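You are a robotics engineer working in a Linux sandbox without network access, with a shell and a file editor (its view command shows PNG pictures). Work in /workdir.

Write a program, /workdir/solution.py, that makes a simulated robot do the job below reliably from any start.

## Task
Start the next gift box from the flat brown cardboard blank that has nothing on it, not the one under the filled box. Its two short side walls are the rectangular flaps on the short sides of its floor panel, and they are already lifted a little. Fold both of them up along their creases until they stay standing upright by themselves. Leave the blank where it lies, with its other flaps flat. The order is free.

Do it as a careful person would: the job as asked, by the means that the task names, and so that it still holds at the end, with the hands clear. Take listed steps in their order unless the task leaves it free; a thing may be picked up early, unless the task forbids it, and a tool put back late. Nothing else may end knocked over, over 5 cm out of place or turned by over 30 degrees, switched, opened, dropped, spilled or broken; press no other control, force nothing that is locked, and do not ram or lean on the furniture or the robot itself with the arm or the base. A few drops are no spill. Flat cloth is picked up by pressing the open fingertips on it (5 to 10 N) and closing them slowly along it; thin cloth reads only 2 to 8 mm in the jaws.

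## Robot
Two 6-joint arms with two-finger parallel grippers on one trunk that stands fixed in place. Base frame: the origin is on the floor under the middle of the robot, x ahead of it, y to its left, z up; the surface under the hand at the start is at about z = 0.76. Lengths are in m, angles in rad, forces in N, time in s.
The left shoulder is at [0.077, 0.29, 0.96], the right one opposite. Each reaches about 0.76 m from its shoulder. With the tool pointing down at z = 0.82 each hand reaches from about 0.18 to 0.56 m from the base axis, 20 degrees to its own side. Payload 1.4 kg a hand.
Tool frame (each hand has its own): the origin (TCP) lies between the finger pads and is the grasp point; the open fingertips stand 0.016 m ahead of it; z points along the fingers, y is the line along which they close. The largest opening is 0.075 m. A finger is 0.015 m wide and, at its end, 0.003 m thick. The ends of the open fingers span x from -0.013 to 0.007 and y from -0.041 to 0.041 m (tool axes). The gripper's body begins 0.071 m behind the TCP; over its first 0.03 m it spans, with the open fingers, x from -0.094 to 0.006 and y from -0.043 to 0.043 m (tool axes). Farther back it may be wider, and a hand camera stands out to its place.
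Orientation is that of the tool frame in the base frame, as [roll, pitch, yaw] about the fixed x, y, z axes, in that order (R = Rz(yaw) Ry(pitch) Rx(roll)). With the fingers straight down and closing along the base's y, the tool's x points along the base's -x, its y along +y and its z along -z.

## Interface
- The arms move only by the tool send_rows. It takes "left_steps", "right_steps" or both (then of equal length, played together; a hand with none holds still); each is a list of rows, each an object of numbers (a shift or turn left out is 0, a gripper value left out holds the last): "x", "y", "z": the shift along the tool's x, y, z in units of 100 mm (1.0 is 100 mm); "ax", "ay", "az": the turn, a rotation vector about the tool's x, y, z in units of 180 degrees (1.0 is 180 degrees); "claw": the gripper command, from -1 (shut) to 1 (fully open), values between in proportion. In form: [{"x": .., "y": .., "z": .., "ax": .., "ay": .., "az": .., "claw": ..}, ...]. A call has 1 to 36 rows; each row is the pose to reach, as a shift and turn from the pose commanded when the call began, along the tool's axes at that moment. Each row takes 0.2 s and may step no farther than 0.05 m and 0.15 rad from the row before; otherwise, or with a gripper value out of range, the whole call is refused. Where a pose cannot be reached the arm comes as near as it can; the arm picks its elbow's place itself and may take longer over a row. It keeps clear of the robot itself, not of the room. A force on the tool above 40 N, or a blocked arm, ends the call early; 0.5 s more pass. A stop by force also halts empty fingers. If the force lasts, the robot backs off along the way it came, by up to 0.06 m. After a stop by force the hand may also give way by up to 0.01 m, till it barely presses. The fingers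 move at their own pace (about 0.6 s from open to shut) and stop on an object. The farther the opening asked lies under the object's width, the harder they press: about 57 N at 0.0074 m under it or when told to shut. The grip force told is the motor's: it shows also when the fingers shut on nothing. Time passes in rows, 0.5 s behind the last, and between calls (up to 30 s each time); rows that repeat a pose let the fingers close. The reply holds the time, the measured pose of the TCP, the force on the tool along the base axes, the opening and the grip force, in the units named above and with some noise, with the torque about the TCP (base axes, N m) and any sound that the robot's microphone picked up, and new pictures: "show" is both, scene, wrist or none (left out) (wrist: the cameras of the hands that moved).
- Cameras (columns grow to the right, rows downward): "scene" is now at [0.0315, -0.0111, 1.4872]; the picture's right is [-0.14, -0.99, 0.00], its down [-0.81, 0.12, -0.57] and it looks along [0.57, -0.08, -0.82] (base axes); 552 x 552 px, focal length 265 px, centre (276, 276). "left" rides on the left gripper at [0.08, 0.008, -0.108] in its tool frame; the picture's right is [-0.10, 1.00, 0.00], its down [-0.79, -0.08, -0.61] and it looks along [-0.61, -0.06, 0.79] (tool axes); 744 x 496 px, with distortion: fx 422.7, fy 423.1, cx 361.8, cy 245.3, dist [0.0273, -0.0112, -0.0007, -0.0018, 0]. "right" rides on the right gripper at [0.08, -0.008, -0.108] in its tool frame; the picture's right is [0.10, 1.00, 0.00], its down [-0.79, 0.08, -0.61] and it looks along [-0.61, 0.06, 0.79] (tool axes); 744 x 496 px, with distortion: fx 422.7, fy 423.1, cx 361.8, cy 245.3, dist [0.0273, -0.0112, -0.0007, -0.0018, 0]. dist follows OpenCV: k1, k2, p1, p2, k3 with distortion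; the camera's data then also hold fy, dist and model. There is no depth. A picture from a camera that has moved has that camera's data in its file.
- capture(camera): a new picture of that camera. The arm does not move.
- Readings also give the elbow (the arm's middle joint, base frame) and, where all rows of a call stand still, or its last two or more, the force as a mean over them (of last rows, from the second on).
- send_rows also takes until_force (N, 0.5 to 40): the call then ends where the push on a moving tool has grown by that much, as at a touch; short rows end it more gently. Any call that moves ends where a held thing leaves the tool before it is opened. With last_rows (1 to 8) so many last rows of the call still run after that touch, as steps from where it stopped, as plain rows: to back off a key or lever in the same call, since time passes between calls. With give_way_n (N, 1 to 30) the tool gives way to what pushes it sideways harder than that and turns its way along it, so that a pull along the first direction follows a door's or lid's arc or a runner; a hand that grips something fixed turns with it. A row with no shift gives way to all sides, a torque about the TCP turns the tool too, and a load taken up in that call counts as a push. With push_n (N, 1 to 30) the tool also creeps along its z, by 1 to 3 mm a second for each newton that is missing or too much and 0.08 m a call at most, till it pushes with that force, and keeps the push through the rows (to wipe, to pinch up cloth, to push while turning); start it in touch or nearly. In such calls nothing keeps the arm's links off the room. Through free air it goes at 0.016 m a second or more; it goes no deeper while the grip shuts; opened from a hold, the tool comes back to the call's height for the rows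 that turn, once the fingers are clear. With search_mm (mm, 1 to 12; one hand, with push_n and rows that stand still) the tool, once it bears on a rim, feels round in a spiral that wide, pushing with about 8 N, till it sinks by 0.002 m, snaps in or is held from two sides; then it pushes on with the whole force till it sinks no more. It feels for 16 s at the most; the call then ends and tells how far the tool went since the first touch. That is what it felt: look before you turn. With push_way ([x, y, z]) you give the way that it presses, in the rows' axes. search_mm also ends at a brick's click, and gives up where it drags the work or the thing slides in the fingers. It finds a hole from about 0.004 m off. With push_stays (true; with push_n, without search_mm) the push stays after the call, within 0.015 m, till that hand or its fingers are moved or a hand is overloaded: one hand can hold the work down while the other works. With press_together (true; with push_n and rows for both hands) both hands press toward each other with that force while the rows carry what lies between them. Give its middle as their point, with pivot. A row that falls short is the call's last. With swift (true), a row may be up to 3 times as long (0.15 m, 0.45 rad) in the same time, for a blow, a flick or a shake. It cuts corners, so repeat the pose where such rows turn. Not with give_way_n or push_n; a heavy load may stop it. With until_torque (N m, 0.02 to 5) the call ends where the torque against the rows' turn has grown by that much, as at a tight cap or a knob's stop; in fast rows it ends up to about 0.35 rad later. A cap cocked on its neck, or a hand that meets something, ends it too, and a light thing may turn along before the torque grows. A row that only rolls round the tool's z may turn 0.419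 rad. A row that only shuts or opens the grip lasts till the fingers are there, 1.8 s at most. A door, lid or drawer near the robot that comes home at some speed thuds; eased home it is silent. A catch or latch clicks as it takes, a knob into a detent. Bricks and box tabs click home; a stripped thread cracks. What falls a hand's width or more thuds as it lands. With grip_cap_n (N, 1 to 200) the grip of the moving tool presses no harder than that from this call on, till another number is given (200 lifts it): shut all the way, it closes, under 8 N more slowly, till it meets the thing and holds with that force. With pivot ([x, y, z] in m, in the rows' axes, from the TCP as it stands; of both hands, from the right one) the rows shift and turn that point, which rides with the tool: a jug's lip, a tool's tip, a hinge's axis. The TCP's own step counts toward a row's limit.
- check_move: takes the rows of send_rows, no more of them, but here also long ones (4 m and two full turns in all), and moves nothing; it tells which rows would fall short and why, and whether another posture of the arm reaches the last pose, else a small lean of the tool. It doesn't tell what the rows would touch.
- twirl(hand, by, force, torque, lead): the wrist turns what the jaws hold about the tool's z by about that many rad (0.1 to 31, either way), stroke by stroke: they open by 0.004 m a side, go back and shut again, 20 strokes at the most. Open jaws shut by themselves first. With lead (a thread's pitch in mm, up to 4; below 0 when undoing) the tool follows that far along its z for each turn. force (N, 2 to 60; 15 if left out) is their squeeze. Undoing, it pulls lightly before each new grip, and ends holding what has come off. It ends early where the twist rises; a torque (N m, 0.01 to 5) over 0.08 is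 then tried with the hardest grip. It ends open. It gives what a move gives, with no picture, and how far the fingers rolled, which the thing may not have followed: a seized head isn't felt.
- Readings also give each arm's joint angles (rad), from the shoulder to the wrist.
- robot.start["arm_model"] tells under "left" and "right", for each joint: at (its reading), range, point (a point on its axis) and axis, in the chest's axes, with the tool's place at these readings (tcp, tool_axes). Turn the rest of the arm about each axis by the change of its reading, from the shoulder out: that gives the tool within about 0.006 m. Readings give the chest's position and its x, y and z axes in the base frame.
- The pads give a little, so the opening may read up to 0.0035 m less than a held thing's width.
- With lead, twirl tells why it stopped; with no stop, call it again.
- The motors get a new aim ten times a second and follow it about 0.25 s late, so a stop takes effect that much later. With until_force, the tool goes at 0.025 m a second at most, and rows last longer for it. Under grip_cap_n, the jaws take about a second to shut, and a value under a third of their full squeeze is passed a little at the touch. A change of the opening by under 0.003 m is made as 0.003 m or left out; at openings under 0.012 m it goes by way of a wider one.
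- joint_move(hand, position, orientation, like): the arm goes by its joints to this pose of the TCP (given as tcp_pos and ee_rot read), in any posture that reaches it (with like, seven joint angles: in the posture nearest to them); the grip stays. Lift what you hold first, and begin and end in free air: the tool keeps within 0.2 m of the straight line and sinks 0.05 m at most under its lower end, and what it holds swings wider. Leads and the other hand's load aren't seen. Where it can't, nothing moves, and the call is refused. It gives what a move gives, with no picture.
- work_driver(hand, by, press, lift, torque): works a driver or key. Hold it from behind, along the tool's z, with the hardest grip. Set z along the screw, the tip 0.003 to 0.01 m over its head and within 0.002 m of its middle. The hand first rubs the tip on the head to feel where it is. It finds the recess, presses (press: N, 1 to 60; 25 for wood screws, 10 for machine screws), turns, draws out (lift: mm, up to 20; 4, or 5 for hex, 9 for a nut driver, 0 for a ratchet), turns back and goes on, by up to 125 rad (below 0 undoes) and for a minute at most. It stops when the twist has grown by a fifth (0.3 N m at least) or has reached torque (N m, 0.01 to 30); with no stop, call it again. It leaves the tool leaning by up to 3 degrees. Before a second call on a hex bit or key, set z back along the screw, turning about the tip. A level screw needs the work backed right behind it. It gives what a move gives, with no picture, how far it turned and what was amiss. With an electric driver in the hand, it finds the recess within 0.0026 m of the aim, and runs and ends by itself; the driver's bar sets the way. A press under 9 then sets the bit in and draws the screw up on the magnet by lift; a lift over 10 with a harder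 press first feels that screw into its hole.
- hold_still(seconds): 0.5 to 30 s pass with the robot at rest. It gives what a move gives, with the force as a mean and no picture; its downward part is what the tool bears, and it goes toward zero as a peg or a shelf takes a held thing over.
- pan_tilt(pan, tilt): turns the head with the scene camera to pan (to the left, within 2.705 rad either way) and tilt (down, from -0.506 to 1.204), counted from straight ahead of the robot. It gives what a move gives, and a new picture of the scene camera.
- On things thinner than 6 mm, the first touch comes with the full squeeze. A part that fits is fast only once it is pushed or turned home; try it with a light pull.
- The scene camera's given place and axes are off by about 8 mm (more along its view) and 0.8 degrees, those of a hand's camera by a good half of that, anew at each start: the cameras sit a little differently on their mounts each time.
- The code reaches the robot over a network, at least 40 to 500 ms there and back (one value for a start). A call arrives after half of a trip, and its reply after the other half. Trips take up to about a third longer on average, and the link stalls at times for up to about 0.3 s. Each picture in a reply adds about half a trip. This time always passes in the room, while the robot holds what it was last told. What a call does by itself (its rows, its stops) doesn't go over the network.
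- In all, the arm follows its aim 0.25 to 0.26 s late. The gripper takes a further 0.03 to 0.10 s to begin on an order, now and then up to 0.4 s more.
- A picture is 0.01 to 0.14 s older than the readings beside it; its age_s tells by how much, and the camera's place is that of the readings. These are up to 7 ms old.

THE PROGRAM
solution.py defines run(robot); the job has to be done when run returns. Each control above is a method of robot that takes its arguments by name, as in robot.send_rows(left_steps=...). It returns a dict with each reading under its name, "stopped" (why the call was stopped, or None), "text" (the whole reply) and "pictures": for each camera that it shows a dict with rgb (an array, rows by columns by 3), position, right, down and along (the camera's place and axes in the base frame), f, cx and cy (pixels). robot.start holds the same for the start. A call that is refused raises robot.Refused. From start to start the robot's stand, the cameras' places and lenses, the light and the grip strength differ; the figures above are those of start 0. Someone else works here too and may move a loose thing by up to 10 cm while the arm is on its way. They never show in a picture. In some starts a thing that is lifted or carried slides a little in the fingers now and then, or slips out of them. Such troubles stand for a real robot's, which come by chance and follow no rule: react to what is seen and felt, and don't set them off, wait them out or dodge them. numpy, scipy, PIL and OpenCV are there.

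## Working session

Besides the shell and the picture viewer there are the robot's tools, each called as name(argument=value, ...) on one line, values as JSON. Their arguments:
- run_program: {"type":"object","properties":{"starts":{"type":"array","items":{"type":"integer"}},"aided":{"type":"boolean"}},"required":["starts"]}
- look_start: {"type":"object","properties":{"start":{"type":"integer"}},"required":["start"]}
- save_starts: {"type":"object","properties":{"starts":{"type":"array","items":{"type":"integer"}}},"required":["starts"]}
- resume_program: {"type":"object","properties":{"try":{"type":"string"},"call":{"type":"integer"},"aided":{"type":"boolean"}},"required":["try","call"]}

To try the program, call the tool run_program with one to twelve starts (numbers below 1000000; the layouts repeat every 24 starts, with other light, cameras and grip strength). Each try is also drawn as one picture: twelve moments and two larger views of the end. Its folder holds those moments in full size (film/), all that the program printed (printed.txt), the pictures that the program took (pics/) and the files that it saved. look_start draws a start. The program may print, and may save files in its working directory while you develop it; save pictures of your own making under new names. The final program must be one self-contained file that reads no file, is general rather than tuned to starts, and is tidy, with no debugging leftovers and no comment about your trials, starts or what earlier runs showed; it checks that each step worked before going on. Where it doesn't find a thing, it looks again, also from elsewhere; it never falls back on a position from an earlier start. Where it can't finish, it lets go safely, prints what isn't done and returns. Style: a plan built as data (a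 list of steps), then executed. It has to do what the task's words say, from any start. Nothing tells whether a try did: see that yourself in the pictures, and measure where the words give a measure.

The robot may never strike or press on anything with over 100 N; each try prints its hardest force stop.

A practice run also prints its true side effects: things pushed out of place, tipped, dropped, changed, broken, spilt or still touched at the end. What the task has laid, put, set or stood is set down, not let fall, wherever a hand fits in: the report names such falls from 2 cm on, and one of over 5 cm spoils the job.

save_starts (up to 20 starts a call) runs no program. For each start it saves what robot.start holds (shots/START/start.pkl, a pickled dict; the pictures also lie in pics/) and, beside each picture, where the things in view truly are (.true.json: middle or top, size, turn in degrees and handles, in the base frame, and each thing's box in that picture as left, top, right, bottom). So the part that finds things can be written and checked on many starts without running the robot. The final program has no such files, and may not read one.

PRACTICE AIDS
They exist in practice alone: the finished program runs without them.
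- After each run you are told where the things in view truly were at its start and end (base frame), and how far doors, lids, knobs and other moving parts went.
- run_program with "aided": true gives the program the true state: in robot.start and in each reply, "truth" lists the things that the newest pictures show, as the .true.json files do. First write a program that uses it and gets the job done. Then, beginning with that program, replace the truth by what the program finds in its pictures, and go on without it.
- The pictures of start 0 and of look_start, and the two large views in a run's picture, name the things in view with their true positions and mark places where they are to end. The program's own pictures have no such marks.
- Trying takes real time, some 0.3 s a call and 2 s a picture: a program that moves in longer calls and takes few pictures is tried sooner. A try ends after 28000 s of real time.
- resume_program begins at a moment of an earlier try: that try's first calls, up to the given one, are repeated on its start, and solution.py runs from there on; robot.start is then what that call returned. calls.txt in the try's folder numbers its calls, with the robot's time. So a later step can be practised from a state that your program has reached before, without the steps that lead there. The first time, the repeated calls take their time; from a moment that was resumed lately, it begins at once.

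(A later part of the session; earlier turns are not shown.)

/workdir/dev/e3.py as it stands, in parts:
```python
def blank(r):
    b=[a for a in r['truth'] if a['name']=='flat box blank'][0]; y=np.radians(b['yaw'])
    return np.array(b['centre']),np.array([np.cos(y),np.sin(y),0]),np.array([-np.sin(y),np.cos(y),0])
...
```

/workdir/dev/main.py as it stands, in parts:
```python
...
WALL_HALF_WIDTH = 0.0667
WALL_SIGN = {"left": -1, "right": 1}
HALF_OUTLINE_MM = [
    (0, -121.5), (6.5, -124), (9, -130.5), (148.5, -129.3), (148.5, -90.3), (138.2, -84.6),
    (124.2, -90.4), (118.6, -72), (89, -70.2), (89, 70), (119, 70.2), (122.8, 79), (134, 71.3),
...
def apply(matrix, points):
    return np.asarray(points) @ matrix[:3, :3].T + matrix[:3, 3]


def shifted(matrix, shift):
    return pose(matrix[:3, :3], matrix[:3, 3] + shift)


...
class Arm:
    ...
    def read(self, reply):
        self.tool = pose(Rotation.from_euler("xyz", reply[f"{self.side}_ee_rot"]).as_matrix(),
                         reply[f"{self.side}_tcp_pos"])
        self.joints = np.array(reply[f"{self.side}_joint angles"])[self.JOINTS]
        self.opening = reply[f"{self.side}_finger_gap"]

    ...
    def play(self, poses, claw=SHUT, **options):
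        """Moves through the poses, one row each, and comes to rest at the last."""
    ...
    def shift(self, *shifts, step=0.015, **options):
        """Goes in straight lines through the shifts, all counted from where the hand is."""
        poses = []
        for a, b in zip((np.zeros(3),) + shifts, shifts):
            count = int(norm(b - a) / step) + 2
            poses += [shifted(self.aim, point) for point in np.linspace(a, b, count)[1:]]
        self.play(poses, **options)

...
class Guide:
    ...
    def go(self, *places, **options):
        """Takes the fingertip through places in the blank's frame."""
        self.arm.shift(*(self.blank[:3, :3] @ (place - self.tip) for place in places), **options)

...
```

```bash
cd /workdir; cat dev/main.py | sed -n 330,800p
```

```text
    @property
    def sound(self):
        return self.hits >= 100 and self.share >= 0.78

    def measured(self, walls):
        """The angles of those walls that the view shows well enough."""
        return {wall: self.angles[wall] for wall in walls if self.doubts[wall] < np.radians(4)}


def fit_edges(view, camera, angles, slack, reaches):
    """Draws the model onto the view's edges; `slack` tells how far off the camera's pose may be."""
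    slack = np.r_[slack, 0.2, 0.2]

    def state(x):
        return (pose(turn(x[3:6]) @ camera[:3, :3], camera[:3, 3] + x[:3]),
                {wall: angles[wall] + change for wall, change in zip(WALL_SIGN, x[6:])})

    def misfit(x):
        moved_camera, moved_angles = state(x)
        return ((view.project(moved_camera, marks(moved_angles)[0][chosen]) - found) * normals).sum(axis=1)

    x = np.zeros(8)
    for reach in reaches:
        chosen, normals, found, good = match_edges(view, *state(x), reach)
        scale = max(reach / 4, 0.8)
        for _ in range(3):
            error = misfit(x)
            slope = np.column_stack([(misfit(x + 1e-5 * axis) - error) / 1e-5 for axis in np.eye(8)])
            weight = good / (1 + (error / scale) ** 2) ** 2 / (10 * scale ** 2)
            covariance = inv(slope.T @ (slope * weight[:, None]) + np.diag(slack ** -2))
            x = x - covariance @ (slope.T @ (weight * error) + x / slack ** 2)
    hit, edge = good & (np.abs(misfit(x)) < 2), ~IS_CREASE[chosen]
    doubts = dict(zip(WALL_SIGN, np.sqrt(np.diag(covariance)[6:])))
    return Fit(*state(x), doubts, hit.sum(), hit[edge].sum() / max(edge.sum(), 1))


def scan_angles(view, camera, angles, walls):
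    """For each of the walls, the angle at which its picture agrees best with the view."""
    evidence = (2 * view.card - 1) * view.known
    angles = dict(angles)
    for wall in walls:
        trials = np.radians(np.arange(0, 121, 3))
        scores = np.array([np.vdot(evidence, view.render(camera, {**angles, wall: trial})) for trial in trials])
        angles[wall] = trials[np.argmax(scores - 100 * np.abs(trials - angles[wall]))]
    return angles


def fit_model(view, camera, angles, walls, slack, reach):
    """Fits the model from a rough camera pose, with the given walls' angles sought anew."""
    reaches = [r for r in (reach, reach, 30, 20, 12, 8, 4, 3) if r <= reach]
    swing = 1.5 * reach / view.lens[0, 0]
    fits = []
    for right, down in [(0, 0), (0, 1), (0, -1), (1, 0), (-1, 0), (1, 1), (1, -1), (-1, 1), (-1, -1)]:
        swung = camera @ pose(turn([-down * swing, right * swing, 0]), np.zeros(3))
        for start in (angles, scan_angles(view, swung, angles, walls)):
            rough = fit_edges(view, swung, start, slack, reaches)
            start = scan_angles(view, rough.camera, start, walls)
            fits.append(fit_edges(view, rough.camera, start, slack, [12, 8, 4, 3]))
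        best = max(fits, key=lambda fit: fit.hits * fit.share)
        if best.sound:
            break
    return best


def fingertip_ray(view, mount, expected):
    """The way from the camera to a fingertip near the expected place; None unless it shows against card."""
    half = 45
    column, row = np.round(view.project(mount, expected)).astype(int)
    patch = view.card[row - half:row + half, column - half:column + half]
    dark = cv2.morphologyEx((patch < 0.5).astype(np.uint8), cv2.MORPH_OPEN, np.ones((5, 5)))
    labels = cv2.connectedComponents(dark)[1]
    finger = labels == np.bincount(labels[-1], weights=dark[-1]).argmax()
    rows, columns = np.nonzero(finger & (dark > 0))
    if not rows.size or rows.min() < 3 or not 5 <= (rows == rows.min() + 6).sum() <= 20:
        return None
    seen = [columns[rows < rows.min() + 4].mean() + column - half, rows.min() - 0.5 + row - half, 1]
    return mount[:3, :3] @ inv(view.lens) @ seen


def mount_from_fingertips(view, mount, opening):
    """The camera's pose on the hand, corrected by where the parted fingertips show and how far apart."""
    span = np.array([0, opening + TIP_THICKNESS, 0])
    first, second = (fingertip_ray(view, mount, TIP + span * share) for share in (-0.5, 0.5))
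    if first is None or second is None:
        return None
    lengths = np.linalg.lstsq(np.column_stack([-first, second]), span, rcond=None)[0]
    first, second = first * lengths[0], second * lengths[1]
    position = TIP - (first + second) / 2
    if norm(second - first - span) > 0.003 or norm(position - mount[:3, 3]) > 0.03:
        return None
    return pose(mount[:3, :3], position)


# ---------------------------------------------------------------------- arms

class Arm:
    """One arm: its kinematics, its moves and its camera."""

    JOINTS = [0, 1, 3, 4, 5, 6]
    ELBOW = 2

    def __init__(self, robot, side):
        self.robot, self.side = robot, side
        model = robot.start["arm_model"][side]
        chest = pose(Rotation.from_matrix(np.transpose(robot.start["chest axes"])).as_matrix(),
                     robot.start["chest position"])
        self.model_joints = np.array(model["at"])[self.JOINTS]
        self.limits = np.array(model["range"])[self.JOINTS].T
        self.limits[:, self.ELBOW] = ELBOW_RANGE
        self.points = apply(chest, model["point"])[self.JOINTS]
        self.axes = np.array([chest[:3, :3] @ unit(model["axis"][joint]) for joint in self.JOINTS])
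        self.model_tool = chest @ pose(Rotation.from_matrix(np.transpose(model["tool_axes"])).as_matrix(),
                                       model["tcp"])
        self.read(robot.start)
        self.aim = self.tool    # the pose last commanded, from which rows count
        self.given_mount = inv(self.tool) @ camera_pose(robot.start["pictures"][side])
        self.mount = None       # the camera's true pose on the hand, once it is measured

    @property
    def tip(self):
        return apply(self.tool, TIP)

    @property
    def sag(self):
        """About how far the hand will sink when the joints, whose friction holds it over its aim, turn back."""
        return 0.002 + np.clip(self.tip[2] - apply(self.aim, TIP)[2], 0, 0.005)

    def read(self, reply):
        self.tool = pose(Rotation.from_euler("xyz", reply[f"{self.side}_ee_rot"]).as_matrix(),
                         reply[f"{self.side}_tcp_pos"])
        self.joints = np.array(reply[f"{self.side}_joint angles"])[self.JOINTS]
        self.opening = reply[f"{self.side}_finger_gap"]

    def forward(self, joints):
        """The tool's pose at these joint angles, and a point and the direction of each joint's axis."""
        moved, points, axes = np.eye(4), [], []
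        for point, axis, change in zip(self.points, self.axes, joints - self.model_joints):
            points.append(apply(moved, point))
            axes.append(moved[:3, :3] @ axis)
            rotation = turn(axis * change)
            moved = moved @ pose(rotation, point - rotation @ point)
        return moved @ self.model_tool, np.array(points), np.array(axes)

    def solve(self, goal, margin=0.08):
        """Joint angles that reach the pose and keep a margin to their ends, or None."""
        joints = self.joints
        for _ in range(40):
            tool, points, axes = self.forward(joints)
            error = np.r_[goal[:3, 3] - tool[:3, 3], 0.2 * turn_vector(goal[:3, :3] @ tool[:3, :3].T)]
            if norm(error) < 2e-4:
                return joints
            slope = np.vstack([np.cross(axes, tool[:3, 3] - points).T, 0.2 * axes.T])
            step = np.linalg.solve(slope.T @ slope + 1e-5 * np.eye(6), slope.T @ error)
            joints = np.clip(joints + step * min(1, 0.4 / np.abs(step).max()),
                             self.limits[0] + margin, self.limits[1] - margin)
        return None

    def bend(self, goal):
        """How far the elbow is bent at this pose; 0 where it can't be reached."""
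        joints = self.solve(goal)
        return 0 if joints is None else joints[self.ELBOW]

    def pose_facing(self, target):
        """A pose over the table from which the camera sees the fingertip in front of the target."""
        heading = unit((target - self.points[0]) * [1, 1, 0])
        for tilt in np.radians([0, 10, 20, 30]):
            axes = tool_axes(np.tan(tilt) * heading - UP, heading)
            ray = axes @ (TIP - self.given_mount[:3, 3])
            goal = tool_with_tip_at(axes, target + ray * SURVEY_HEIGHT / ray[2])
            if self.bend(goal) >= GOOD_BEND:
                return goal
        raise Setback(f"the {self.side} hand can't get over the blank")

    def play(self, poses, claw=SHUT, **options):
        """Moves through the poses, one row each, and comes to rest at the last."""
        poses = poses + [poses[-1]] * 3
        for first in range(0, len(poses), 36):
            batch = poses[first:first + 36]
            rows = []
            for step in (inv(self.aim) @ goal for goal in batch):
                values = np.r_[step[:3, 3] * 10, turn_vector(step[:3, :3]) / np.pi, claw]
                rows.append(dict(zip(("x", "y", "z", "ax", "ay", "az", "claw"), values.tolist())))
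            reply = self.robot.send_rows(**{f"{self.side}_steps": rows}, **options)
            self.read(reply)
            if reply["stopped"] or "out of reach" in reply["text"]:
                self.aim = self.tool
                raise Setback(f"the {self.side} arm stopped short ({reply['stopped'] or 'out of reach'})")
            self.aim = batch[-1]
        if distance_between(self.tool, self.aim)[0] > 0.03:
            self.aim = self.tool
            raise Setback(f"the {self.side} arm did not arrive")

    def swing_to(self, goal, **options):
        """Goes through free air by turning all joints evenly, so every row can be reached."""
        start, end = self.solve(self.aim, margin=0), self.solve(goal)
        if end is None:
            raise Setback(f"the {self.side} arm can't reach that far")
        start = self.joints if start is None else start
        for count in range(2, 200):
            poses = [self.forward(joints)[0] for joints in np.linspace(start, end, count)]
            if all(np.all(np.less(distance_between(a, b), (0.03, 0.1))) for a, b in zip(poses, poses[1:])):
                break
        self.play(poses, **options)

    def shift(self, *shifts, step=0.015, **options):
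        """Goes in straight lines through the shifts, all counted from where the hand is."""
        poses = []
        for a, b in zip((np.zeros(3),) + shifts, shifts):
            count = int(norm(b - a) / step) + 2
            poses += [shifted(self.aim, point) for point in np.linspace(a, b, count)[1:]]
        self.play(poses, **options)

    def withdraw(self, height):
        """Draws the fingers back along themselves till their tip is that high, or as far as it can."""
        pointing = self.aim[:3, 2]
        least_bend = min(self.joints[self.ELBOW] - 0.1, LEAST_BEND)
        for rise in np.arange(TABLE_Z + height - self.tip[2], 0.01, -0.01):
            shift = pointing * rise / pointing[2]
            if self.bend(shifted(self.aim, shift)) > least_bend:
                return self.shift(shift)

    def park(self):
        """Goes high up and to its own side, clear of the table and of the head camera's view."""
        ahead = np.array([1.0, 0, 0])
        place = self.points[0] * [1, 1, 0] + ahead * 0.25 + UP * (TABLE_Z + PARK_HEIGHT)
        goal = tool_with_tip_at(tool_axes(0.4 * ahead - UP, ahead), place)
        if not np.allclose(self.aim, goal, atol=0.005):
            self.withdraw(PARK_HEIGHT - 0.04)
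            self.swing_to(goal)

    def view(self):
        view = View(self.robot.capture(camera=self.side)["pictures"][self.side])
        self.tool = view.camera @ inv(self.given_mount)
        return view

    def measure_mount(self, backdrops):
        """Finds where the camera truly sits, by a look at the fingertips in front of one of the backdrops."""
        for backdrop in backdrops:
            self.swing_to(self.pose_facing(backdrop), claw=PARTED)
            self.mount = mount_from_fingertips(self.view(), self.given_mount, self.opening)
            if self.mount is not None:
                return
        raise Setback(f"the {self.side} hand's fingertips don't show against the blank")


# ------------------------------------------------------------------- pushing

class Stroke:
    """A push against one face of a wall, and the hand's attitude for it, in the blank's frame.

    A place is given by its distance from the crease toward the pushed face's side and by
    its height. The wall's slope counts from that side, so a push always makes it grow.
    """

    def __init__(self, wall, from_outside, along, lean, tilt):
        """`along` is the place on the crease. The fingers lean the way of the push and tilt along the crease."""
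        self.wall, self.from_outside = wall, from_outside
        self.back = np.array([WALL_SIGN[wall] * (1.0 if from_outside else -1.0), 0, 0])
        self.origin = np.array([WALL_SIGN[wall] * HINGE_X, along, 0])
        crease = np.array([0, -np.sign(along), 0])
        self.axes = tool_axes(np.tan(tilt) * crease - np.tan(lean) * self.back - UP, crease)
        self.hand = np.linspace(HAND[:-1] - TIP, HAND[1:] - TIP, 80).reshape(-1, 3) @ self.axes.T

    def slope(self, angles):
        return angles[self.wall] if self.from_outside else np.pi - angles[self.wall]

    def place(self, distance, height):
        return self.origin + self.back * distance + UP * height

    @staticmethod
    def height(slope):
        return max(WALL_HEIGHT * np.sin(slope) - ENTRY_DEPTH, LEAST_HEIGHT)

    def touch(self, slope, height):
        """The fingertip's distance at which the fingers just touch the wall."""
        points = self.hand[height + self.hand[:, 2] <= max(WALL_HEIGHT * np.sin(slope), height + 0.003)]
        return np.max((height + points[:, 2]) / np.tan(slope) - points @ self.back)

    def gap(self, tip, slope):
        return (tip - self.origin) @ self.back - self.touch(slope, tip[2])

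    def contact(self, slope):
        return self.place(self.touch(slope, self.height(slope)), self.height(slope))

    def advance(self, tip, slope, goal):
        """The place at which a fingertip that is at the wall has turned it on to the goal."""
        rise = WALL_HEIGHT * (np.sin(min(goal, RISE_END)) - np.sin(min(slope, RISE_END)))
        height = np.clip(WALL_HEIGHT * np.sin(goal) - PUSH_DEPTH, tip[2], tip[2] + rise)
        return self.place(self.touch(goal, height) + min(self.gap(tip, slope), TOUCHING_GAP), height)

    def engaged(self, tip, slope):
        """Whether the fingertip is on the pushed side of the wall and well below its edge."""
        return self.gap(tip, slope) > -0.008 and WALL_HEIGHT * np.sin(slope) - tip[2] > LEAST_DEPTH

    def entry(self, slope):
        """The place beside the wall, below its free edge, from which the push begins."""
        return self.place(WALL_HEIGHT * max(np.cos(slope), 0) + STAND_OFF, self.height(slope))

    def drawn_back(self, place, height):
        """The place at that height from which the fingers go along themselves to `place`."""
        pointing = self.axes[:, 2]
        return place + pointing * (height - place[2]) / pointing[2]


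def choose_stroke(arm, blank, wall, angles):
    """The stroke that gets best under the wall while the arm's elbow stays well bent, or None."""
    def bend(stroke):
        ends = [stroke.entry(stroke.slope(angles)), stroke.contact(UPRIGHT)]
        places = ends + [stroke.drawn_back(place, HOVER_HEIGHT) for place in ends]
        return min(GOOD_BEND, *(arm.bend(blank @ tool_with_tip_at(stroke.axes, place)) for place in places))

    near_end = np.sign(apply(inv(blank), arm.points[0])[1] - 0.1)
    tilts = [(0, 0.02), (10, 0.02), (20, 0.02), (30, 0.02), (30, 0.04), (35, 0.04), (40, 0.04)]
    best = max((Stroke(wall, angles[wall] < UPRIGHT, near_end * along, *np.radians([lean, tilt]))
                for lean, (tilt, along) in product((25, 20, 15, 10, 5), tilts)), key=bend)
    return best if bend(best) >= LEAST_BEND else None


class Guide:
    """Steers one arm by its camera. Each look corrects where the arm's readings put the blank."""

    # How far off the camera's pose may be, and how many pixels the blank's edges then.
    AFTER_SWING = np.array([0.02, 0.02, 0.015, 0.07, 0.07, 0.07]), 50
    AFTER_SHIFT = np.array([0.005, 0.005, 0.004, 0.01, 0.01, 0.015]), 20

    def __init__(self, arm, blank, angles):
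        self.arm, self.blank, self.angles = arm, blank, angles
        self.skew = np.eye(3)   # turns the tool's read axes into its true ones

    @property
    def tip(self):
        return apply(inv(self.blank), self.arm.tip)

    def look(self, wall, slack, reach):
        """Finds the blank near where it should show; tells whether the wall was measured."""
        arm = self.arm
        view = arm.view()
        view.mask_hand(arm.mount)
        camera = tool_with_tip_at(arm.tool[:3, :3] @ self.skew, arm.tip) @ arm.mount
        fit = fit_model(view, inv(self.blank) @ camera, self.angles, [wall], slack, reach)
        tool = self.blank @ fit.camera @ inv(arm.mount)
        shift, skew = arm.tip - apply(tool, TIP), arm.tool[:3, :3].T @ tool[:3, :3]
        if not fit.sound or norm(shift) > 4 * slack[0] or norm(turn_vector(skew)) > np.radians(15):
            raise Setback(f"the {arm.side} hand's camera doesn't show the blank where it was")
        self.blank, self.skew = shifted(self.blank, shift), skew
        measured = fit.measured([wall])
        self.angles.update(measured)
        return bool(measured)

    def survey(self, wall):
        """Measures the free wall from above."""
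        arm = self.arm
        for share in (0.5, 1.0, 0.0):
            target = apply(self.blank, [WALL_SIGN[wall] * HINGE_X * share, 0.01, 0])
            arm.swing_to(arm.pose_facing(target))
            if self.look(wall, *self.AFTER_SWING):
                return
        raise Setback(f"the {arm.side} hand's camera doesn't show the {wall} wall")

    def go(self, *places, **options):
        """Takes the fingertip through places in the blank's frame."""
        self.arm.shift(*(self.blank[:3, :3] @ (place - self.tip) for place in places), **options)

    def enter(self, stroke):
        """Takes the fingertip down beside the wall, and makes up for what the soft joints fall short."""
        slope = stroke.slope(self.angles)
        entry = stroke.entry(slope)
        self.arm.swing_to(self.blank @ tool_with_tip_at(stroke.axes, stroke.drawn_back(entry, HOVER_HEIGHT)))
        self.look(stroke.wall, *self.AFTER_SWING)
        self.go(stroke.drawn_back(entry, entry[2] + 0.03))
        for _ in range(6):
            self.look(stroke.wall, *self.AFTER_SHIFT)
            if abs(stroke.slope(self.angles) - slope) > np.radians(10):
                raise Setback(f"the {stroke.wall} wall is not where it was")
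            if np.all(np.abs(entry - self.tip) < (0.008, 0.01, 0.004)):
                return
            self.go(entry, step=0.008, until_force=25)
        raise Setback(f"the fingers don't get down beside the {stroke.wall} wall")

    def push(self, stroke):
        """Turns the wall on in measured steps till it is upright, or the finger needs a new start.

        The finger rises with the wall's edge: one that only pushed in would shove the whole blank.
        """
        slope = stroke.slope(self.angles)
        self.go(stroke.contact(slope) + stroke.back * FIRST_GAP + UP * self.arm.sag, step=0.006)
        for _ in range(16):
            if self.look(stroke.wall, *self.AFTER_SHIFT):
                slope = stroke.slope(self.angles)
            if slope > UPRIGHT - AIM_TOLERANCE or not stroke.engaged(self.tip, slope):
                return
            goal = slope + min(PUSH_STEP, 0.7 * (UPRIGHT - slope))
            self.go(stroke.advance(self.tip, slope, goal), step=0.003)
            slope = goal

    def fold(self, wall):
        """Pushes the wall upright from the side that it leans to, and takes the hand off it."""
        stroke = choose_stroke(self.arm, self.blank, wall, self.angles)
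        if stroke is None:
            raise Setback(f"the {wall} wall is out of the {self.arm.side} arm's reach")
        self.enter(stroke)
        self.push(stroke)
        self.go(self.tip + stroke.back * 0.012, step=0.006)
        self.arm.withdraw(HOVER_HEIGHT + 0.01)


# ----------------------------------------------------------------------- job

class Job:
    """The steps that the plan names."""

    HEAD_VIEWS = [(0.0, 1.0), (0.35, 0.9), (-0.35, 0.9), (0.0, 0.7), (0.0, 1.2)]
    HEAD_SLACK = np.array([0.04, 0.04, 0.008, 0.015, 0.015, 0.08])
    BACKDROPS = on_table([(0, 10), (0, 60), (0, -40), (0, 130)])

    def __init__(self, robot):
        self.robot = robot
        self.arms = [Arm(robot, side) for side in ("left", "right")]
        self.blank = None
        self.angles = dict.fromkeys(WALL_SIGN, np.radians(30))

    def upright(self, wall):
        return abs(self.angles[wall] - UPRIGHT) < UPRIGHT_TOLERANCE

    def arm_for(self, wall):
        """The arm on the wall's side of the blank, or the other one if only that reaches it."""
        leftward = WALL_SIGN[wall] * self.blank[1, 0]
        for arm in self.arms if leftward > 0 else self.arms[::-1]:
            if choose_stroke(arm, self.blank, wall, self.angles):
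                return arm
        raise Setback(f"the {wall} wall is out of reach")

    def park_hands(self):
        for arm in self.arms:
            arm.park()

    def find_blank(self):
        """Finds the blank whose whole outline and floor lie bare; gives the walls that were measured."""
        for pan, tilt in self.HEAD_VIEWS:
            view = View(self.robot.pan_tilt(pan=pan, tilt=tilt)["pictures"]["scene"])
            rough = search_table(view, view.camera, (0.5, 0.0), 0.35, np.radians(np.arange(0, 360, 4)))
            fit = fit_model(view, inv(rough) @ view.camera, self.angles, WALL_SIGN, self.HEAD_SLACK, 12)
            if fit.sound:
                blank = view.camera @ inv(fit.camera)
                self.blank = pose(turn(UP * np.arctan2(blank[1, 0], blank[0, 0])), [*blank[:2, 3], TABLE_Z])
                self.angles.update(fit.measured(WALL_SIGN))
                return fit.measured(WALL_SIGN)
        raise Setback("the bare blank is not in sight")

    def stand_up(self, wall):
        """Folds one wall till it is seen to stand upright with the hand off it."""
        arm = self.arm_for(wall)
        if arm.mount is None:
            arm.measure_mount(apply(self.blank, self.BACKDROPS))
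        guide = Guide(arm, self.blank, self.angles)
        guide.survey(wall)
        for _ in range(4):
            if not self.upright(wall):
                guide.fold(wall)
                guide.survey(wall)
        arm.park()
        if not self.upright(wall):
            raise Setback(f"the {wall} wall doesn't stay upright")

    def check_walls(self):
        """Looks at both walls with the hands clear, and goes back to one that isn't seen to stand."""
        measured = self.find_blank()
        for wall in WALL_SIGN:
            if wall not in measured or not self.upright(wall):
                self.stand_up(wall)
```

```bash
cd /workdir; python - <<'EOF'
s=open('dev/main.py').read()
old='''    def shift(self, *shifts, step=0.015, **options):
        """Goes in straight lines through the shifts, all counted from where the hand is."""
        poses = []
        for a, b in zip((np.zeros(3),) + shifts, shifts):
            count = int(norm(b - a) / step) + 2
            poses += [shifted(self.aim, point) for point in np.linspace(a, b, count)[1:]]
        self.play(poses, **options)
'''
new='''    def shift(self, way, step=0.015, **options):
        """Goes that way in a straight line, in rows no longer than `step`."""
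        shares = np.linspace(0, 1, int(norm(way) / step) + 2)[1:]
        self.play([shifted(self.aim, way * share) for share in shares], **options)
'''
assert old in s; s=s.replace(old,new)
old='''    def go(self, *places, **options):
        """Takes the fingertip through places in the blank's frame."""
        self.arm.shift(*(self.blank[:3, :3] @ (place - self.tip) for place in places), **options)
'''
new='''    def go(self, place, **options):
        """Takes the fingertip to a place in the blank's frame."""
        self.arm.shift(self.blank[:3, :3] @ (place - self.tip), **options)
'''
assert old in s; s=s.replace(old,new)
old='''    near_end = np.sign(apply(inv(blank), arm.points[0])[1] - 0.1)
'''
new='''    near_end = np.sign(apply(inv(blank), arm.points[0])[1] - MIDDLE_Y)
'''
assert old in s; s=s.replace(old,new)
old='''WALL_SIGN = {"left": -1, "right": 1}
'''
new='''WALL_SIGN = {"left": -1, "right": 1}
MIDDLE_Y = 0.1          # about the middle of the whole blank, lid included
'''
assert old in s; s=s.replace(old,new)
open('dev/main.py','w').write(s)
EOF
sed -n 795,830p dev/main.py; grep -n "\.shift(\|\.go(" dev/main.py; cp dev/main.py dev/main_v9.py; cp dev/main.py solution.py; python -c "import solution"; python -m pyflakes solution.py 2>&1 | head
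```

```text
        for wall in WALL_SIGN:
            if wall not in measured or not self.upright(wall):
                self.stand_up(wall)

    def attempt(self, *steps):
        """Runs the steps; tells whether they all worked."""
        try:
            for name, *arguments in steps:
                getattr(self, name)(*arguments)
        except (Setback, self.robot.Refused) as setback:
            print("Setback:", setback)
            return False
        return True


def run(robot):
    job = Job(robot)
    for number, step in enumerate(PLAN):
        if not (job.attempt(step) or any(job.attempt(*RECOVERY, step) for _ in range(RETRIES))):
            job.attempt(("park_hands",))
            print("Not done:", ", ".join(" ".join(step) for step in PLAN[number:]))
            return
    print("Both side walls stand upright.")
547:                return self.shift(shift)
689:        self.arm.shift(self.blank[:3, :3] @ (place - self.tip), **options)
697:        self.go(stroke.drawn_back(entry, entry[2] + 0.03))
704:            self.go(entry, step=0.008, until_force=25)
713:        self.go(stroke.contact(slope) + stroke.back * FIRST_GAP + UP * self.arm.sag, step=0.006)
720:            self.go(stroke.advance(self.tip, slope, goal), step=0.003)
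730:        self.go(self.tip + stroke.back * 0.012, step=0.006)
python3.13: No module named pyflakes
```

run_program(starts=[100,101,102,103,104,105,106,107,108,109,110,111], aided=false)

```text
start 100: the program ran to its end; ended at 107 s after 74 calls; force stops 0; side effects: none; picture: runs/024_start100/film.png
truly, at the start (base frame, m): lower blank left wall middle [0.35, 0.131, 0.776], turned to 30.0 degrees (shut 90.0, open 0.0); lower blank right wall middle [0.513, -0.032, 0.776], turned to 30.0 degrees (shut 90.0, open 0.0); lower blank front wall middle [0.361, -0.021, 0.761], turned to 0.0 degrees (shut 90.0, open 0.0); lower blank right front tab middle [0.442, -0.106, 0.761], turned to -0.0 degrees (shut 90.0, open 0.0); lower blank left back tab middle [0.417, 0.206, 0.761], turned to 0.0 degrees (shut 90.0, open 0.0); lower blank left front tab middle [0.276, 0.06, 0.761], turned to 0.0 degrees (shut 90.0, open 0.0); flat box blank middle [0.431, 0.049, 0.761], turned -45.0 degrees; lower blank left lid wing middle [0.488, 0.262, 0.761], turned to 0.0 degrees (shut 90.0, open 0.0); lower blank back wall middle [0.502, 0.12, 0.761], turned to 0.0 degrees (shut 90.0, open 0.0); gift with a red bow middle [0.32, 0.472, 0.859], turned -44.0 degrees; lower blank lid middle [0.571, 0.19, 0.761], turned to -0.0 degrees (shut 90.0, open 0.0); maroon gift middle [0.32, 0.474, 0.792], turned -45.0 degrees; lower blank right back tab middle [0.588, 0.035, 0.761], turned to 0.0 degrees (shut 90.0, open 0.0); lower blank tuck flap middle [0.628, 0.246, 0.761], turned to -0.0 degrees (shut 90.0, open 0.0); lower blank right lid wing middle [0.643, 0.107, 0.761], turned to 0.0 degrees (shut 90.0, open 0.0); gift with a pink bow middle [0.458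, 0.607, 0.859], turned -46.0 degrees
truly, at the end (base frame, m): lower blank left wall middle [0.371, 0.113, 0.791], turned to 89.8 degrees (shut 90.0, open 0.0); lower blank right wall middle [0.497, -0.014, 0.791], turned to 91.2 degrees (shut 90.0, open 0.0); gift with a red bow middle [0.32, 0.472, 0.859], turned -44.0 degrees; maroon gift middle [0.32, 0.474, 0.792], turned -45.0 degrees; lower blank left back tab middle [0.42, 0.205, 0.761], turned to 0.0 degrees (shut 90.0, open 0.0); lower blank left lid wing middle [0.492, 0.261, 0.761], turned to 0.0 degrees (shut 90.0, open 0.0); lower blank left front tab middle [0.279, 0.06, 0.761], turned to 0.0 degrees (shut 90.0, open 0.0); lower blank right front tab middle [0.444, -0.106, 0.761], turned to 0.0 degrees (shut 90.0, open 0.0); lower blank back wall middle [0.505, 0.119, 0.761], turned to 0.0 degrees (shut 90.0, open 0.0); gift with a pink bow middle [0.458, 0.607, 0.859], turned -46.0 degrees; flat box blank middle [0.434, 0.049, 0.761], turned -45.0 degrees; lower blank lid middle [0.574, 0.189, 0.761], turned to -0.0 degrees (shut 90.0, open 0.0); lower blank front wall middle [0.364, -0.021, 0.761], turned to 0.0 degrees (shut 90.0, open 0.0); lower blank tuck flap middle [0.631, 0.245, 0.761], turned to 0.0 degrees (shut 90.0, open 0.0)
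truly, parts that move: lower blank left wall turns from 90 (shut) to 0 (open) degrees: 30 at the start, 29.9 to 89.8 on the way, 89.8 at the end; lower blank right wall turns from 90 (shut) to 0 (open) degrees: 30 at the start, 30 to 91.2 on the way, 91.2 at the end; lower blank front wall turns from 90 (shut) to 0 (open) degrees: 0 at the start, 0 to 0 on the way, 0 at the end; lower blank right front tab turns from 90 (shut) to 0 (open) degrees: -0 at the start, -0 to -0 on the way, 0 at the end; lower blank left back tab turns from 90 (shut) to 0 (open) degrees: 0 at the start, 0 to 0 on the way, 0 at the end; lower blank left front tab turns from 90 (shut) to 0 (open) degrees: 0 at the start, 0 to 0 on the way, 0 at the end; lower blank left lid wing turns from 90 (shut) to 0 (open) degrees: 0 at the start, 0 to 0 on the way, 0 at the end; lower blank back wall turns from 90 (shut) to 0 (open) degrees: 0 at the start, 0 to 0 on the way, 0 at the end
Both side walls stand upright.

start 101: the program ran to its end; ended at 114 s after 74 calls; force stops 0; side effects: none; picture: runs/024_start101/film.png
truly, at the start (base frame, m): lower blank left wall middle [0.385, 0.096, 0.776], turned to 30.0 degrees (shut 90.0, open 0.0); lower blank right wall middle [0.548, -0.067, 0.776], turned to 30.0 degrees (shut 90.0, open 0.0); lower blank left back tab middle [0.452, 0.171, 0.761], turned to 0.0 degrees (shut 90.0, open 0.0); lower blank left front tab middle [0.311, 0.025, 0.761], turned to 0.0 degrees (shut 90.0, open 0.0); lower blank front wall middle [0.396, -0.056, 0.761], turned to 0.0 degrees (shut 90.0, open 0.0); lower blank left lid wing middle [0.524, 0.226, 0.761], turned to 0.0 degrees (shut 90.0, open 0.0); gift with a red bow middle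 [0.355, 0.436, 0.859], turned -44.0 degrees; flat box blank middle [0.467, 0.014, 0.761], turned -45.0 degrees; lower blank back wall middle [0.537, 0.085, 0.761], turned to 0.0 degrees (shut 90.0, open 0.0); lower blank right front tab middle [0.477, -0.141, 0.761], turned to -0.0 degrees (shut 90.0, open 0.0); maroon gift middle [0.355, 0.439, 0.792], turned -45.0 degrees; lower blank lid middle [0.607, 0.154, 0.761], turned to -0.0 degrees (shut 90.0, open 0.0); lower blank tuck flap middle [0.663, 0.211, 0.761], turned to -0.0 degrees (shut 90.0, open 0.0); lower blank right back tab middle [0.623, 0.0, 0.761], turned to 0.0 degrees (shut 90.0, open 0.0); lower blank right lid wing middle [0.679, 0.072, 0.761], turned to 0.0 degrees (shut 90.0, open 0.0)
truly, at the end (base frame, m): lower blank left wall middle [0.405, 0.077, 0.791], turned to 89.5 degrees (shut 90.0, open 0.0); lower blank right wall middle [0.532, -0.05, 0.791], turned to 90.1 degrees (shut 90.0, open 0.0); gift with a red bow middle [0.355, 0.436, 0.859], turned -44.0 degrees; maroon gift middle [0.355, 0.439, 0.792], turned -45.0 degrees; lower blank left back tab middle [0.453, 0.17, 0.761], turned to 0.0 degrees (shut 90.0, open 0.0); lower blank left lid wing middle [0.525, 0.226, 0.761], turned to 0.0 degrees (shut 90.0, open 0.0); lower blank right front tab middle [0.479, -0.142, 0.761], turned to 0.0 degrees (shut 90.0, open 0.0); gift with a pink bow middle [0.493, 0.572, 0.859], turned -46.0 degrees; lower blank front wall middle [0.398, -0.057, 0.761], turned to 0.0 degrees (shut 90.0, open 0.0); lower blank left front tab middle [0.313, 0.024, 0.761], turned to 0.0 degrees (shut 90.0, open 0.0); lower blank back wall middle [0.539, 0.084, 0.761], turned to 0.0 degrees (shut 90.0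, open 0.0); flat box blank middle [0.468, 0.014, 0.761], turned -45.0 degrees; lower blank lid middle [0.608, 0.154, 0.761], turned to -0.0 degrees (shut 90.0, open 0.0)
truly, parts that move: lower blank left wall turns from 90 (shut) to 0 (open) degrees: 30 at the start, 29.8 to 89.5 on the way, 89.5 at the end; lower blank right wall turns from 90 (shut) to 0 (open) degrees: 30 at the start, 30 to 90.1 on the way, 90.1 at the end; lower blank left back tab turns from 90 (shut) to 0 (open) degrees: 0 at the start, 0 to 0 on the way, 0 at the end; lower blank left front tab turns from 90 (shut) to 0 (open) degrees: 0 at the start, 0 to 0 on the way, 0 at the end; lower blank front wall turns from 90 (shut) to 0 (open) degrees: 0 at the start, 0 to 0 on the way, 0 at the end; lower blank left lid wing turns from 90 (shut) to 0 (open) degrees: 0 at the start, 0 to 0 on the way, 0 at the end; lower blank back wall turns from 90 (shut) to 0 (open) degrees: 0 at the start, 0 to 0 on the way, 0 at the end; lower blank right front tab turns from 90 (shut) to 0 (open) degrees: -0 at the start, -0 to -0 on the way, 0 at the end
Both side walls stand upright.

start 102: the program ran to its end; ended at 109 s after 72 calls; force stops 0; side effects: none; picture: runs/024_start102/film.png
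truly, at the start (base frame, m): lower blank left wall middle [0.42, 0.06, 0.776], turned to 30.0 degrees (shut 90.0, open 0.0); lower blank right wall middle [0.584, -0.103, 0.776], turned to 30.0 degrees (shut 90.0, open 0.0); lower blank front wall middle [0.432, -0.092, 0.761], turned to 0.0 degrees (shut 90.0, open 0.0); lower blank left front tab middle [0.347, -0.011, 0.761], turned to 0.0 degrees (shut 90.0, open 0.0); lower blank left back tab middle [0.487, 0.135, 0.761], turned to 0.0 degrees (shut 90.0, open 0.0); lower blank right front tab middle [0.512, -0.176, 0.761], turned to -0.0 degrees (shut 90.0, open 0.0); flat box blank middle [0.502, -0.021, 0.761], turned -45.0 degrees; gift with a red bow middle [0.391, 0.401, 0.859], turned -44.0 degrees; lower blank left lid wing middle [0.559, 0.191, 0.761], turned to 0.0 degrees (shut 90.0, open 0.0); lower blank back wall middle [0.572, 0.049, 0.761], turned to 0.0 degrees (shut 90.0, open 0.0); maroon gift middle [0.39, 0.403, 0.792], turned -45.0 degrees; lower blank lid middle [0.642, 0.119, 0.761], turned to -0.0 degrees (shut 90.0, open 0.0); lower blank right back tab middle [0.658, -0.036, 0.761], turned to 0.0 degrees (shut 90.0, open 0.0); lower blank tuck flap middle [0.699, 0.175, 0.761], turned to -0.0 degrees (shut 90.0, open 0.0)
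truly, at the end (base frame, m): lower blank left wall middle [0.44, 0.041, 0.791], turned to 89.5 degrees (shut 90.0, open 0.0); lower blank right wall middle [0.567, -0.086, 0.791], turned to 89.8 degrees (shut 90.0, open 0.0); gift with a red bow middle [0.391, 0.401, 0.859], turned -44.0 degrees; maroon gift middle [0.39, 0.403, 0.792], turned -45.0 degrees; lower blank right front tab middle [0.514, -0.178, 0.761], turned to 0.0 degrees (shut 90.0, open 0.0); lower blank front wall middle [0.433, -0.093, 0.761], turned to 0.0 degrees (shut 90.0, open 0.0); lower blank left back tab middle [0.488, 0.134, 0.761], turned to 0.0 degrees (shut 90.0, open 0.0); gift with a pink bow middle [0.529, 0.536, 0.859], turned -46.0 degrees; lower blank left lid wing middle [0.56, 0.19, 0.761], turned to 0.0 degrees (shut 90.0, open 0.0); lower blank left front tab middle [0.348, -0.012, 0.761], turned to 0.0 degrees (shut 90.0, open 0.0); flat box blank middle [0.503, -0.022, 0.761], turned -45.0 degrees; tape dispenser middle [0.424, 0.657, 0.805], turned -53.0 degrees
truly, parts that move: lower blank left wall turns from 90 (shut) to 0 (open) degrees: 30 at the start, 29.9 to 89.5 on the way, 89.5 at the end; lower blank right wall turns from 90 (shut) to 0 (open) degrees: 30 at the start, 30 to 89.8 on the way, 89.8 at the end; lower blank front wall turns from 90 (shut) to 0 (open) degrees: 0 at the start, 0 to 0 on the way, 0 at the end; lower blank left front tab turns from 90 (shut) to 0 (open) degrees: 0 at the start, 0 to 0 on the way, 0 at the end; lower blank left back tab turns from 90 (shut) to 0 (open) degrees: 0 at the start, 0 to 0 on the way, 0 at the end; lower blank right front tab turns from 90 (shut) to 0 (open) degrees: -0 at the start, -0 to 0.1 on the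 way, 0 at the end; lower blank left lid wing turns from 90 (shut) to 0 (open) degrees: 0 at the start, 0 to 0.1 on the way, 0 at the end; lower blank back wall turns from 90 (shut) to 0 (open) degrees: 0 at the start, 0 to 0 on the way, 0 at the end
Both side walls stand upright.

start 103: the program ran to its end; ended at 135 s after 74 calls; force stops 0; side effects: none; picture: runs/024_start103/film.png
truly, at the start (base frame, m): lower blank left wall middle [0.35, 0.131, 0.776], turned to 30.0 degrees (shut 90.0, open 0.0); lower blank right wall middle [0.513, -0.032, 0.776], turned to 30.0 degrees (shut 90.0, open 0.0); lower blank left back tab middle [0.417, 0.206, 0.761], turned to 0.0 degrees (shut 90.0, open 0.0); lower blank front wall middle [0.361, -0.021, 0.761], turned to 0.0 degrees (shut 90.0, open 0.0); lower blank left front tab middle [0.276, 0.06, 0.761], turned to 0.0 degrees (shut 90.0, open 0.0); lower blank left lid wing middle [0.488, 0.262, 0.761], turned to 0.0 degrees (shut 90.0, open 0.0); flat box blank middle [0.431, 0.05, 0.761], turned -45.0 degrees; lower blank back wall middle [0.502, 0.12, 0.761], turned to 0.0 degrees (shut 90.0, open 0.0); lower blank right front tab middle [0.442, -0.106, 0.761], turned to -0.0 degrees (shut 90.0, open 0.0); lower blank lid middle [0.571, 0.19, 0.761], turned to -0.0 degrees (shut 90.0, open 0.0); gift with a red bow middle [0.32, 0.472, 0.859], turned -44.0 degrees; maroon gift middle [0.319, 0.474, 0.792], turned -45.0 degrees; lower blank right back tab middle [0.588, 0.035, 0.761], turned to 0.0 degrees (shut 90.0, open 0.0); lower blank tuck flap middle [0.628, 0.246, 0.761], turned to -0.0 degrees (shut 90.0, open 0.0); lower blank right lid wing middle [0.643, 0.107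, 0.761], turned to 0.0 degrees (shut 90.0, open 0.0); gift with a pink bow middle [0.458, 0.607, 0.859], turned -46.0 degrees
truly, at the end (base frame, m): lower blank left wall middle [0.369, 0.114, 0.791], turned to 89.2 degrees (shut 90.0, open 0.0); lower blank right wall middle [0.496, -0.013, 0.791], turned to 90.1 degrees (shut 90.0, open 0.0); gift with a red bow middle [0.32, 0.472, 0.859], turned -44.0 degrees; maroon gift middle [0.319, 0.474, 0.792], turned -45.0 degrees; lower blank left back tab middle [0.419, 0.207, 0.761], turned to 0.0 degrees (shut 90.0, open 0.0); lower blank left lid wing middle [0.491, 0.262, 0.761], turned to 0.0 degrees (shut 90.0, open 0.0); lower blank left front tab middle [0.277, 0.062, 0.761], turned to 0.0 degrees (shut 90.0, open 0.0); lower blank right front tab middle [0.442, -0.105, 0.761], turned to 0.0 degrees (shut 90.0, open 0.0); lower blank back wall middle [0.503, 0.12, 0.761], turned to 0.0 degrees (shut 90.0, open 0.0); gift with a pink bow middle [0.458, 0.607, 0.859], turned -46.0 degrees; flat box blank middle [0.432, 0.05, 0.761], turned -45.0 degrees; lower blank lid middle [0.573, 0.19, 0.761], turned to -0.0 degrees (shut 90.0, open 0.0); lower blank front wall middle [0.362, -0.02, 0.761], turned to 0.0 degrees (shut 90.0, open 0.0); lower blank tuck flap middle [0.63, 0.246, 0.761], turned to 0.0 degrees (shut 90.0, open 0.0)
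truly, parts that move: lower blank left wall turns from 90 (shut) to 0 (open) degrees: 30 at the start, 29.8 to 89.2 on the way, 89.2 at the end; lower blank right wall turns from 90 (shut) to 0 (open) degrees: 30 at the start, 30 to 90.2 on the way, 90.1 at the end; lower blank left back tab turns from 90 (shut) to 0 (open) degrees: 0 at the start, 0 to 0 on the way, 0 at the end; lower blank front wall turns from 90 (shut) to 0 (open) degrees: 0 at the start, 0 to 0 on the way, 0 at the end; lower blank left front tab turns from 90 (shut) to 0 (open) degrees: 0 at the start, 0 to 0 on the way, 0 at the end; lower blank left lid wing turns from 90 (shut) to 0 (open) degrees: 0 at the start, 0 to 0 on the way, 0 at the end; lower blank back wall turns from 90 (shut) to 0 (open) degrees: 0 at the start, 0 to 0 on the way, 0 at the end; lower blank right front tab turns from 90 (shut) to 0 (open) degrees: -0 at the start, -0 to -0 on the way, 0 at the end
Both side walls stand upright.

start 104: the program ran to its end; ended at 110 s after 73 calls; force stops 0; side effects: none; picture: runs/024_start104/film.png
truly, at the start (base frame, m): lower blank left wall middle [0.385, 0.096, 0.776], turned to 30.0 degrees (shut 90.0, open 0.0); lower blank right wall middle [0.548, -0.067, 0.776], turned to 30.0 degrees (shut 90.0, open 0.0); lower blank front wall middle [0.396, -0.056, 0.761], turned to 0.0 degrees (shut 90.0, open 0.0); lower blank left front tab middle [0.311, 0.025, 0.761], turned to 0.0 degrees (shut 90.0, open 0.0); lower blank right front tab middle [0.477, -0.141, 0.761], turned to -0.0 degrees (shut 90.0, open 0.0); flat box blank middle [0.467, 0.014, 0.761], turned -45.0 degrees; lower blank left back tab middle [0.452, 0.17, 0.761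], turned to 0.0 degrees (shut 90.0, open 0.0); gift with a red bow middle [0.356, 0.436, 0.859], turned -44.0 degrees; lower blank left lid wing middle [0.524, 0.226, 0.761], turned to 0.0 degrees (shut 90.0, open 0.0); lower blank back wall middle [0.537, 0.085, 0.761], turned to 0.0 degrees (shut 90.0, open 0.0); maroon gift middle [0.355, 0.438, 0.792], turned -45.0 degrees; lower blank right back tab middle [0.623, -0.001, 0.761], turned to 0.0 degrees (shut 90.0, open 0.0); lower blank lid middle [0.607, 0.154, 0.761], turned to -0.0 degrees (shut 90.0, open 0.0); lower blank tuck flap middle [0.663, 0.211, 0.761], turned to -0.0 degrees (shut 90.0, open 0.0)
truly, at the end (base frame, m): lower blank left wall middle [0.405, 0.077, 0.791], turned to 90.3 degrees (shut 90.0, open 0.0); lower blank right wall middle [0.532, -0.05, 0.791], turned to 88.8 degrees (shut 90.0, open 0.0); gift with a red bow middle [0.356, 0.436, 0.859], turned -44.0 degrees; maroon gift middle [0.355, 0.438, 0.792], turned -45.0 degrees; lower blank left back tab middle [0.453, 0.17, 0.761], turned to 0.0 degrees (shut 90.0, open 0.0); lower blank left lid wing middle [0.525, 0.226, 0.761], turned to 0.0 degrees (shut 90.0, open 0.0); lower blank right front tab middle [0.478, -0.141, 0.761], turned to 0.0 degrees (shut 90.0, open 0.0); gift with a pink bow middle [0.494, 0.571, 0.859], turned -46.0 degrees; lower blank front wall middle [0.397, -0.056, 0.761], turned to 0.0 degrees (shut 90.0, open 0.0); lower blank left front tab middle [0.313, 0.025, 0.761], turned to 0.0 degrees (shut 90.0, open 0.0); lower blank back wall middle [0.538, 0.084, 0.761], turned to 0.0 degrees (shut 90.0, open 0.0); flat box blank middle [0.468, 0.014, 0.761], turned -45.0 degrees; lower blank lid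 middle [0.608, 0.154, 0.761], turned to -0.0 degrees (shut 90.0, open 0.0)
truly, parts that move: lower blank left wall turns from 90 (shut) to 0 (open) degrees: 30 at the start, 29.9 to 90.3 on the way, 90.3 at the end; lower blank right wall turns from 90 (shut) to 0 (open) degrees: 30 at the start, 30 to 88.8 on the way, 88.8 at the end; lower blank front wall turns from 90 (shut) to 0 (open) degrees: 0 at the start, 0 to 0 on the way, 0 at the end; lower blank left front tab turns from 90 (shut) to 0 (open) degrees: 0 at the start, 0 to 0 on the way, 0 at the end; lower blank right front tab turns from 90 (shut) to 0 (open) degrees: -0 at the start, -0 to -0 on the way, 0 at the end; lower blank left back tab turns from 90 (shut) to 0 (open) degrees: 0 at the start, 0 to 0.1 on the way, 0 at the end; lower blank left lid wing turns from 90 (shut) to 0 (open) degrees: 0 at the start, 0 to 0 on the way, 0 at the end; lower blank back wall turns from 90 (shut) to 0 (open) degrees: 0 at the start, 0 to 0 on the way, 0 at the end
Both side walls stand upright.

start 105: the program ran to its end; ended at 129 s after 74 calls; force stops 0; side effects: none; picture: runs/024_start105/film.png
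truly, at the start (base frame, m): lower blank left wall middle [0.35, 0.131, 0.776], turned to 30.0 degrees (shut 90.0, open 0.0); lower blank right wall middle [0.513, -0.032, 0.776], turned to 30.0 degrees (shut 90.0, open 0.0); lower blank front wall middle [0.361, -0.021, 0.761], turned to 0.0 degrees (shut 90.0, open 0.0); lower blank right front tab middle [0.442, -0.106, 0.761], turned to -0.0 degrees (shut 90.0, open 0.0); lower blank left back tab middle [0.417, 0.206, 0.761], turned to 0.0 degrees (shut 90.0, open 0.0); lower blank left front tab middle [0.276, 0.06, 0.761], turned to 0.0 degrees (shut 90.0, open 0.0); flat box blank middle [0.431, 0.049, 0.761], turned -45.0 degrees; lower blank left lid wing middle [0.488, 0.262, 0.761], turned to 0.0 degrees (shut 90.0, open 0.0); lower blank back wall middle [0.502, 0.12, 0.761], turned to 0.0 degrees (shut 90.0, open 0.0); gift with a red bow middle [0.32, 0.472, 0.859], turned -44.0 degrees; lower blank lid middle [0.571, 0.19, 0.761], turned to -0.0 degrees (shut 90.0, open 0.0); maroon gift middle [0.32, 0.474, 0.792], turned -45.0 degrees; lower blank right back tab middle [0.588, 0.035, 0.761], turned to 0.0 degrees (shut 90.0, open 0.0); lower blank tuck flap middle [0.628, 0.246, 0.761], turned to -0.0 degrees (shut 90.0, open 0.0); lower blank right lid wing middle [0.643, 0.107, 0.761], turned to 0.0 degrees (shut 90.0, open 0.0); gift with a pink bow middle [0.458, 0.607, 0.859], turned -46.0 degrees
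truly, at the end (base frame, m): lower blank left wall middle [0.368, 0.114, 0.791], turned to 89.6 degrees (shut 90.0, open 0.0); lower blank right wall middle [0.494, -0.014, 0.791], turned to 89.6 degrees (shut 90.0, open 0.0); gift with a red bow middle [0.32, 0.472, 0.859], turned -44.0 degrees; maroon gift middle [0.32, 0.474, 0.792], turned -45.0 degrees; lower blank left back tab middle [0.418, 0.207, 0.761], turned to 0.0 degrees (shut 90.0, open 0.0); lower blank left lid wing middle [0.49, 0.262, 0.761], turned to 0.0 degrees (shut 90.0, open 0.0); lower blank right front tab middle [0.441, -0.105, 0.761], turned to 0.0 degrees (shut 90.0, open 0.0); lower blank left front tab middle [0.276, 0.062, 0.761], turned to 0.0 degrees (shut 90.0, open 0.0); lower blank back wall middle [0.502, 0.12, 0.761], turned to 0.0 degrees (shut 90.0, open 0.0); gift with a pink bow middle [0.458, 0.607, 0.859], turned -46.0 degrees; flat box blank middle [0.431, 0.05, 0.761], turned -45.0 degrees; lower blank front wall middle [0.36, -0.02, 0.761], turned to 0.0 degrees (shut 90.0, open 0.0); lower blank lid middle [0.572, 0.189, 0.761], turned to -0.0 degrees (shut 90.0, open 0.0); lower blank tuck flap middle [0.629, 0.245, 0.761], turned to 0.0 degrees (shut 90.0, open 0.0)
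truly, parts that move: lower blank left wall turns from 90 (shut) to 0 (open) degrees: 30 at the start, 29.8 to 89.6 on the way, 89.6 at the end; lower blank right wall turns from 90 (shut) to 0 (open) degrees: 30 at the start, 30 to 89.6 on the way, 89.6 at the end; lower blank front wall turns from 90 (shut) to 0 (open) degrees: 0 at the start, 0 to 0 on the way, 0 at the end; lower blank right front tab turns from 90 (shut) to 0 (open) degrees: -0 at the start, -0 to -0 on the way, 0 at the end; lower blank left back tab turns from 90 (shut) to 0 (open) degrees: 0 at the start, 0 to 0 on the way, 0 at the end; lower blank left front tab turns from 90 (shut) to 0 (open) degrees: 0 at the start, 0 to 0 on the way, 0 at the end; lower blank left lid wing turns from 90 (shut) to 0 (open) degrees: 0 at the start, 0 to 0 on the way, 0 at the end; lower blank back wall turns from 90 (shut) to 0 (open) degrees: 0 at the start, 0 to 0 on the way, 0 at the end
Both side walls stand upright.

start 106: the program ran to its end; ended at 105 s after 71 calls; force stops 0; side effects: none; picture: runs/024_start106/film.png
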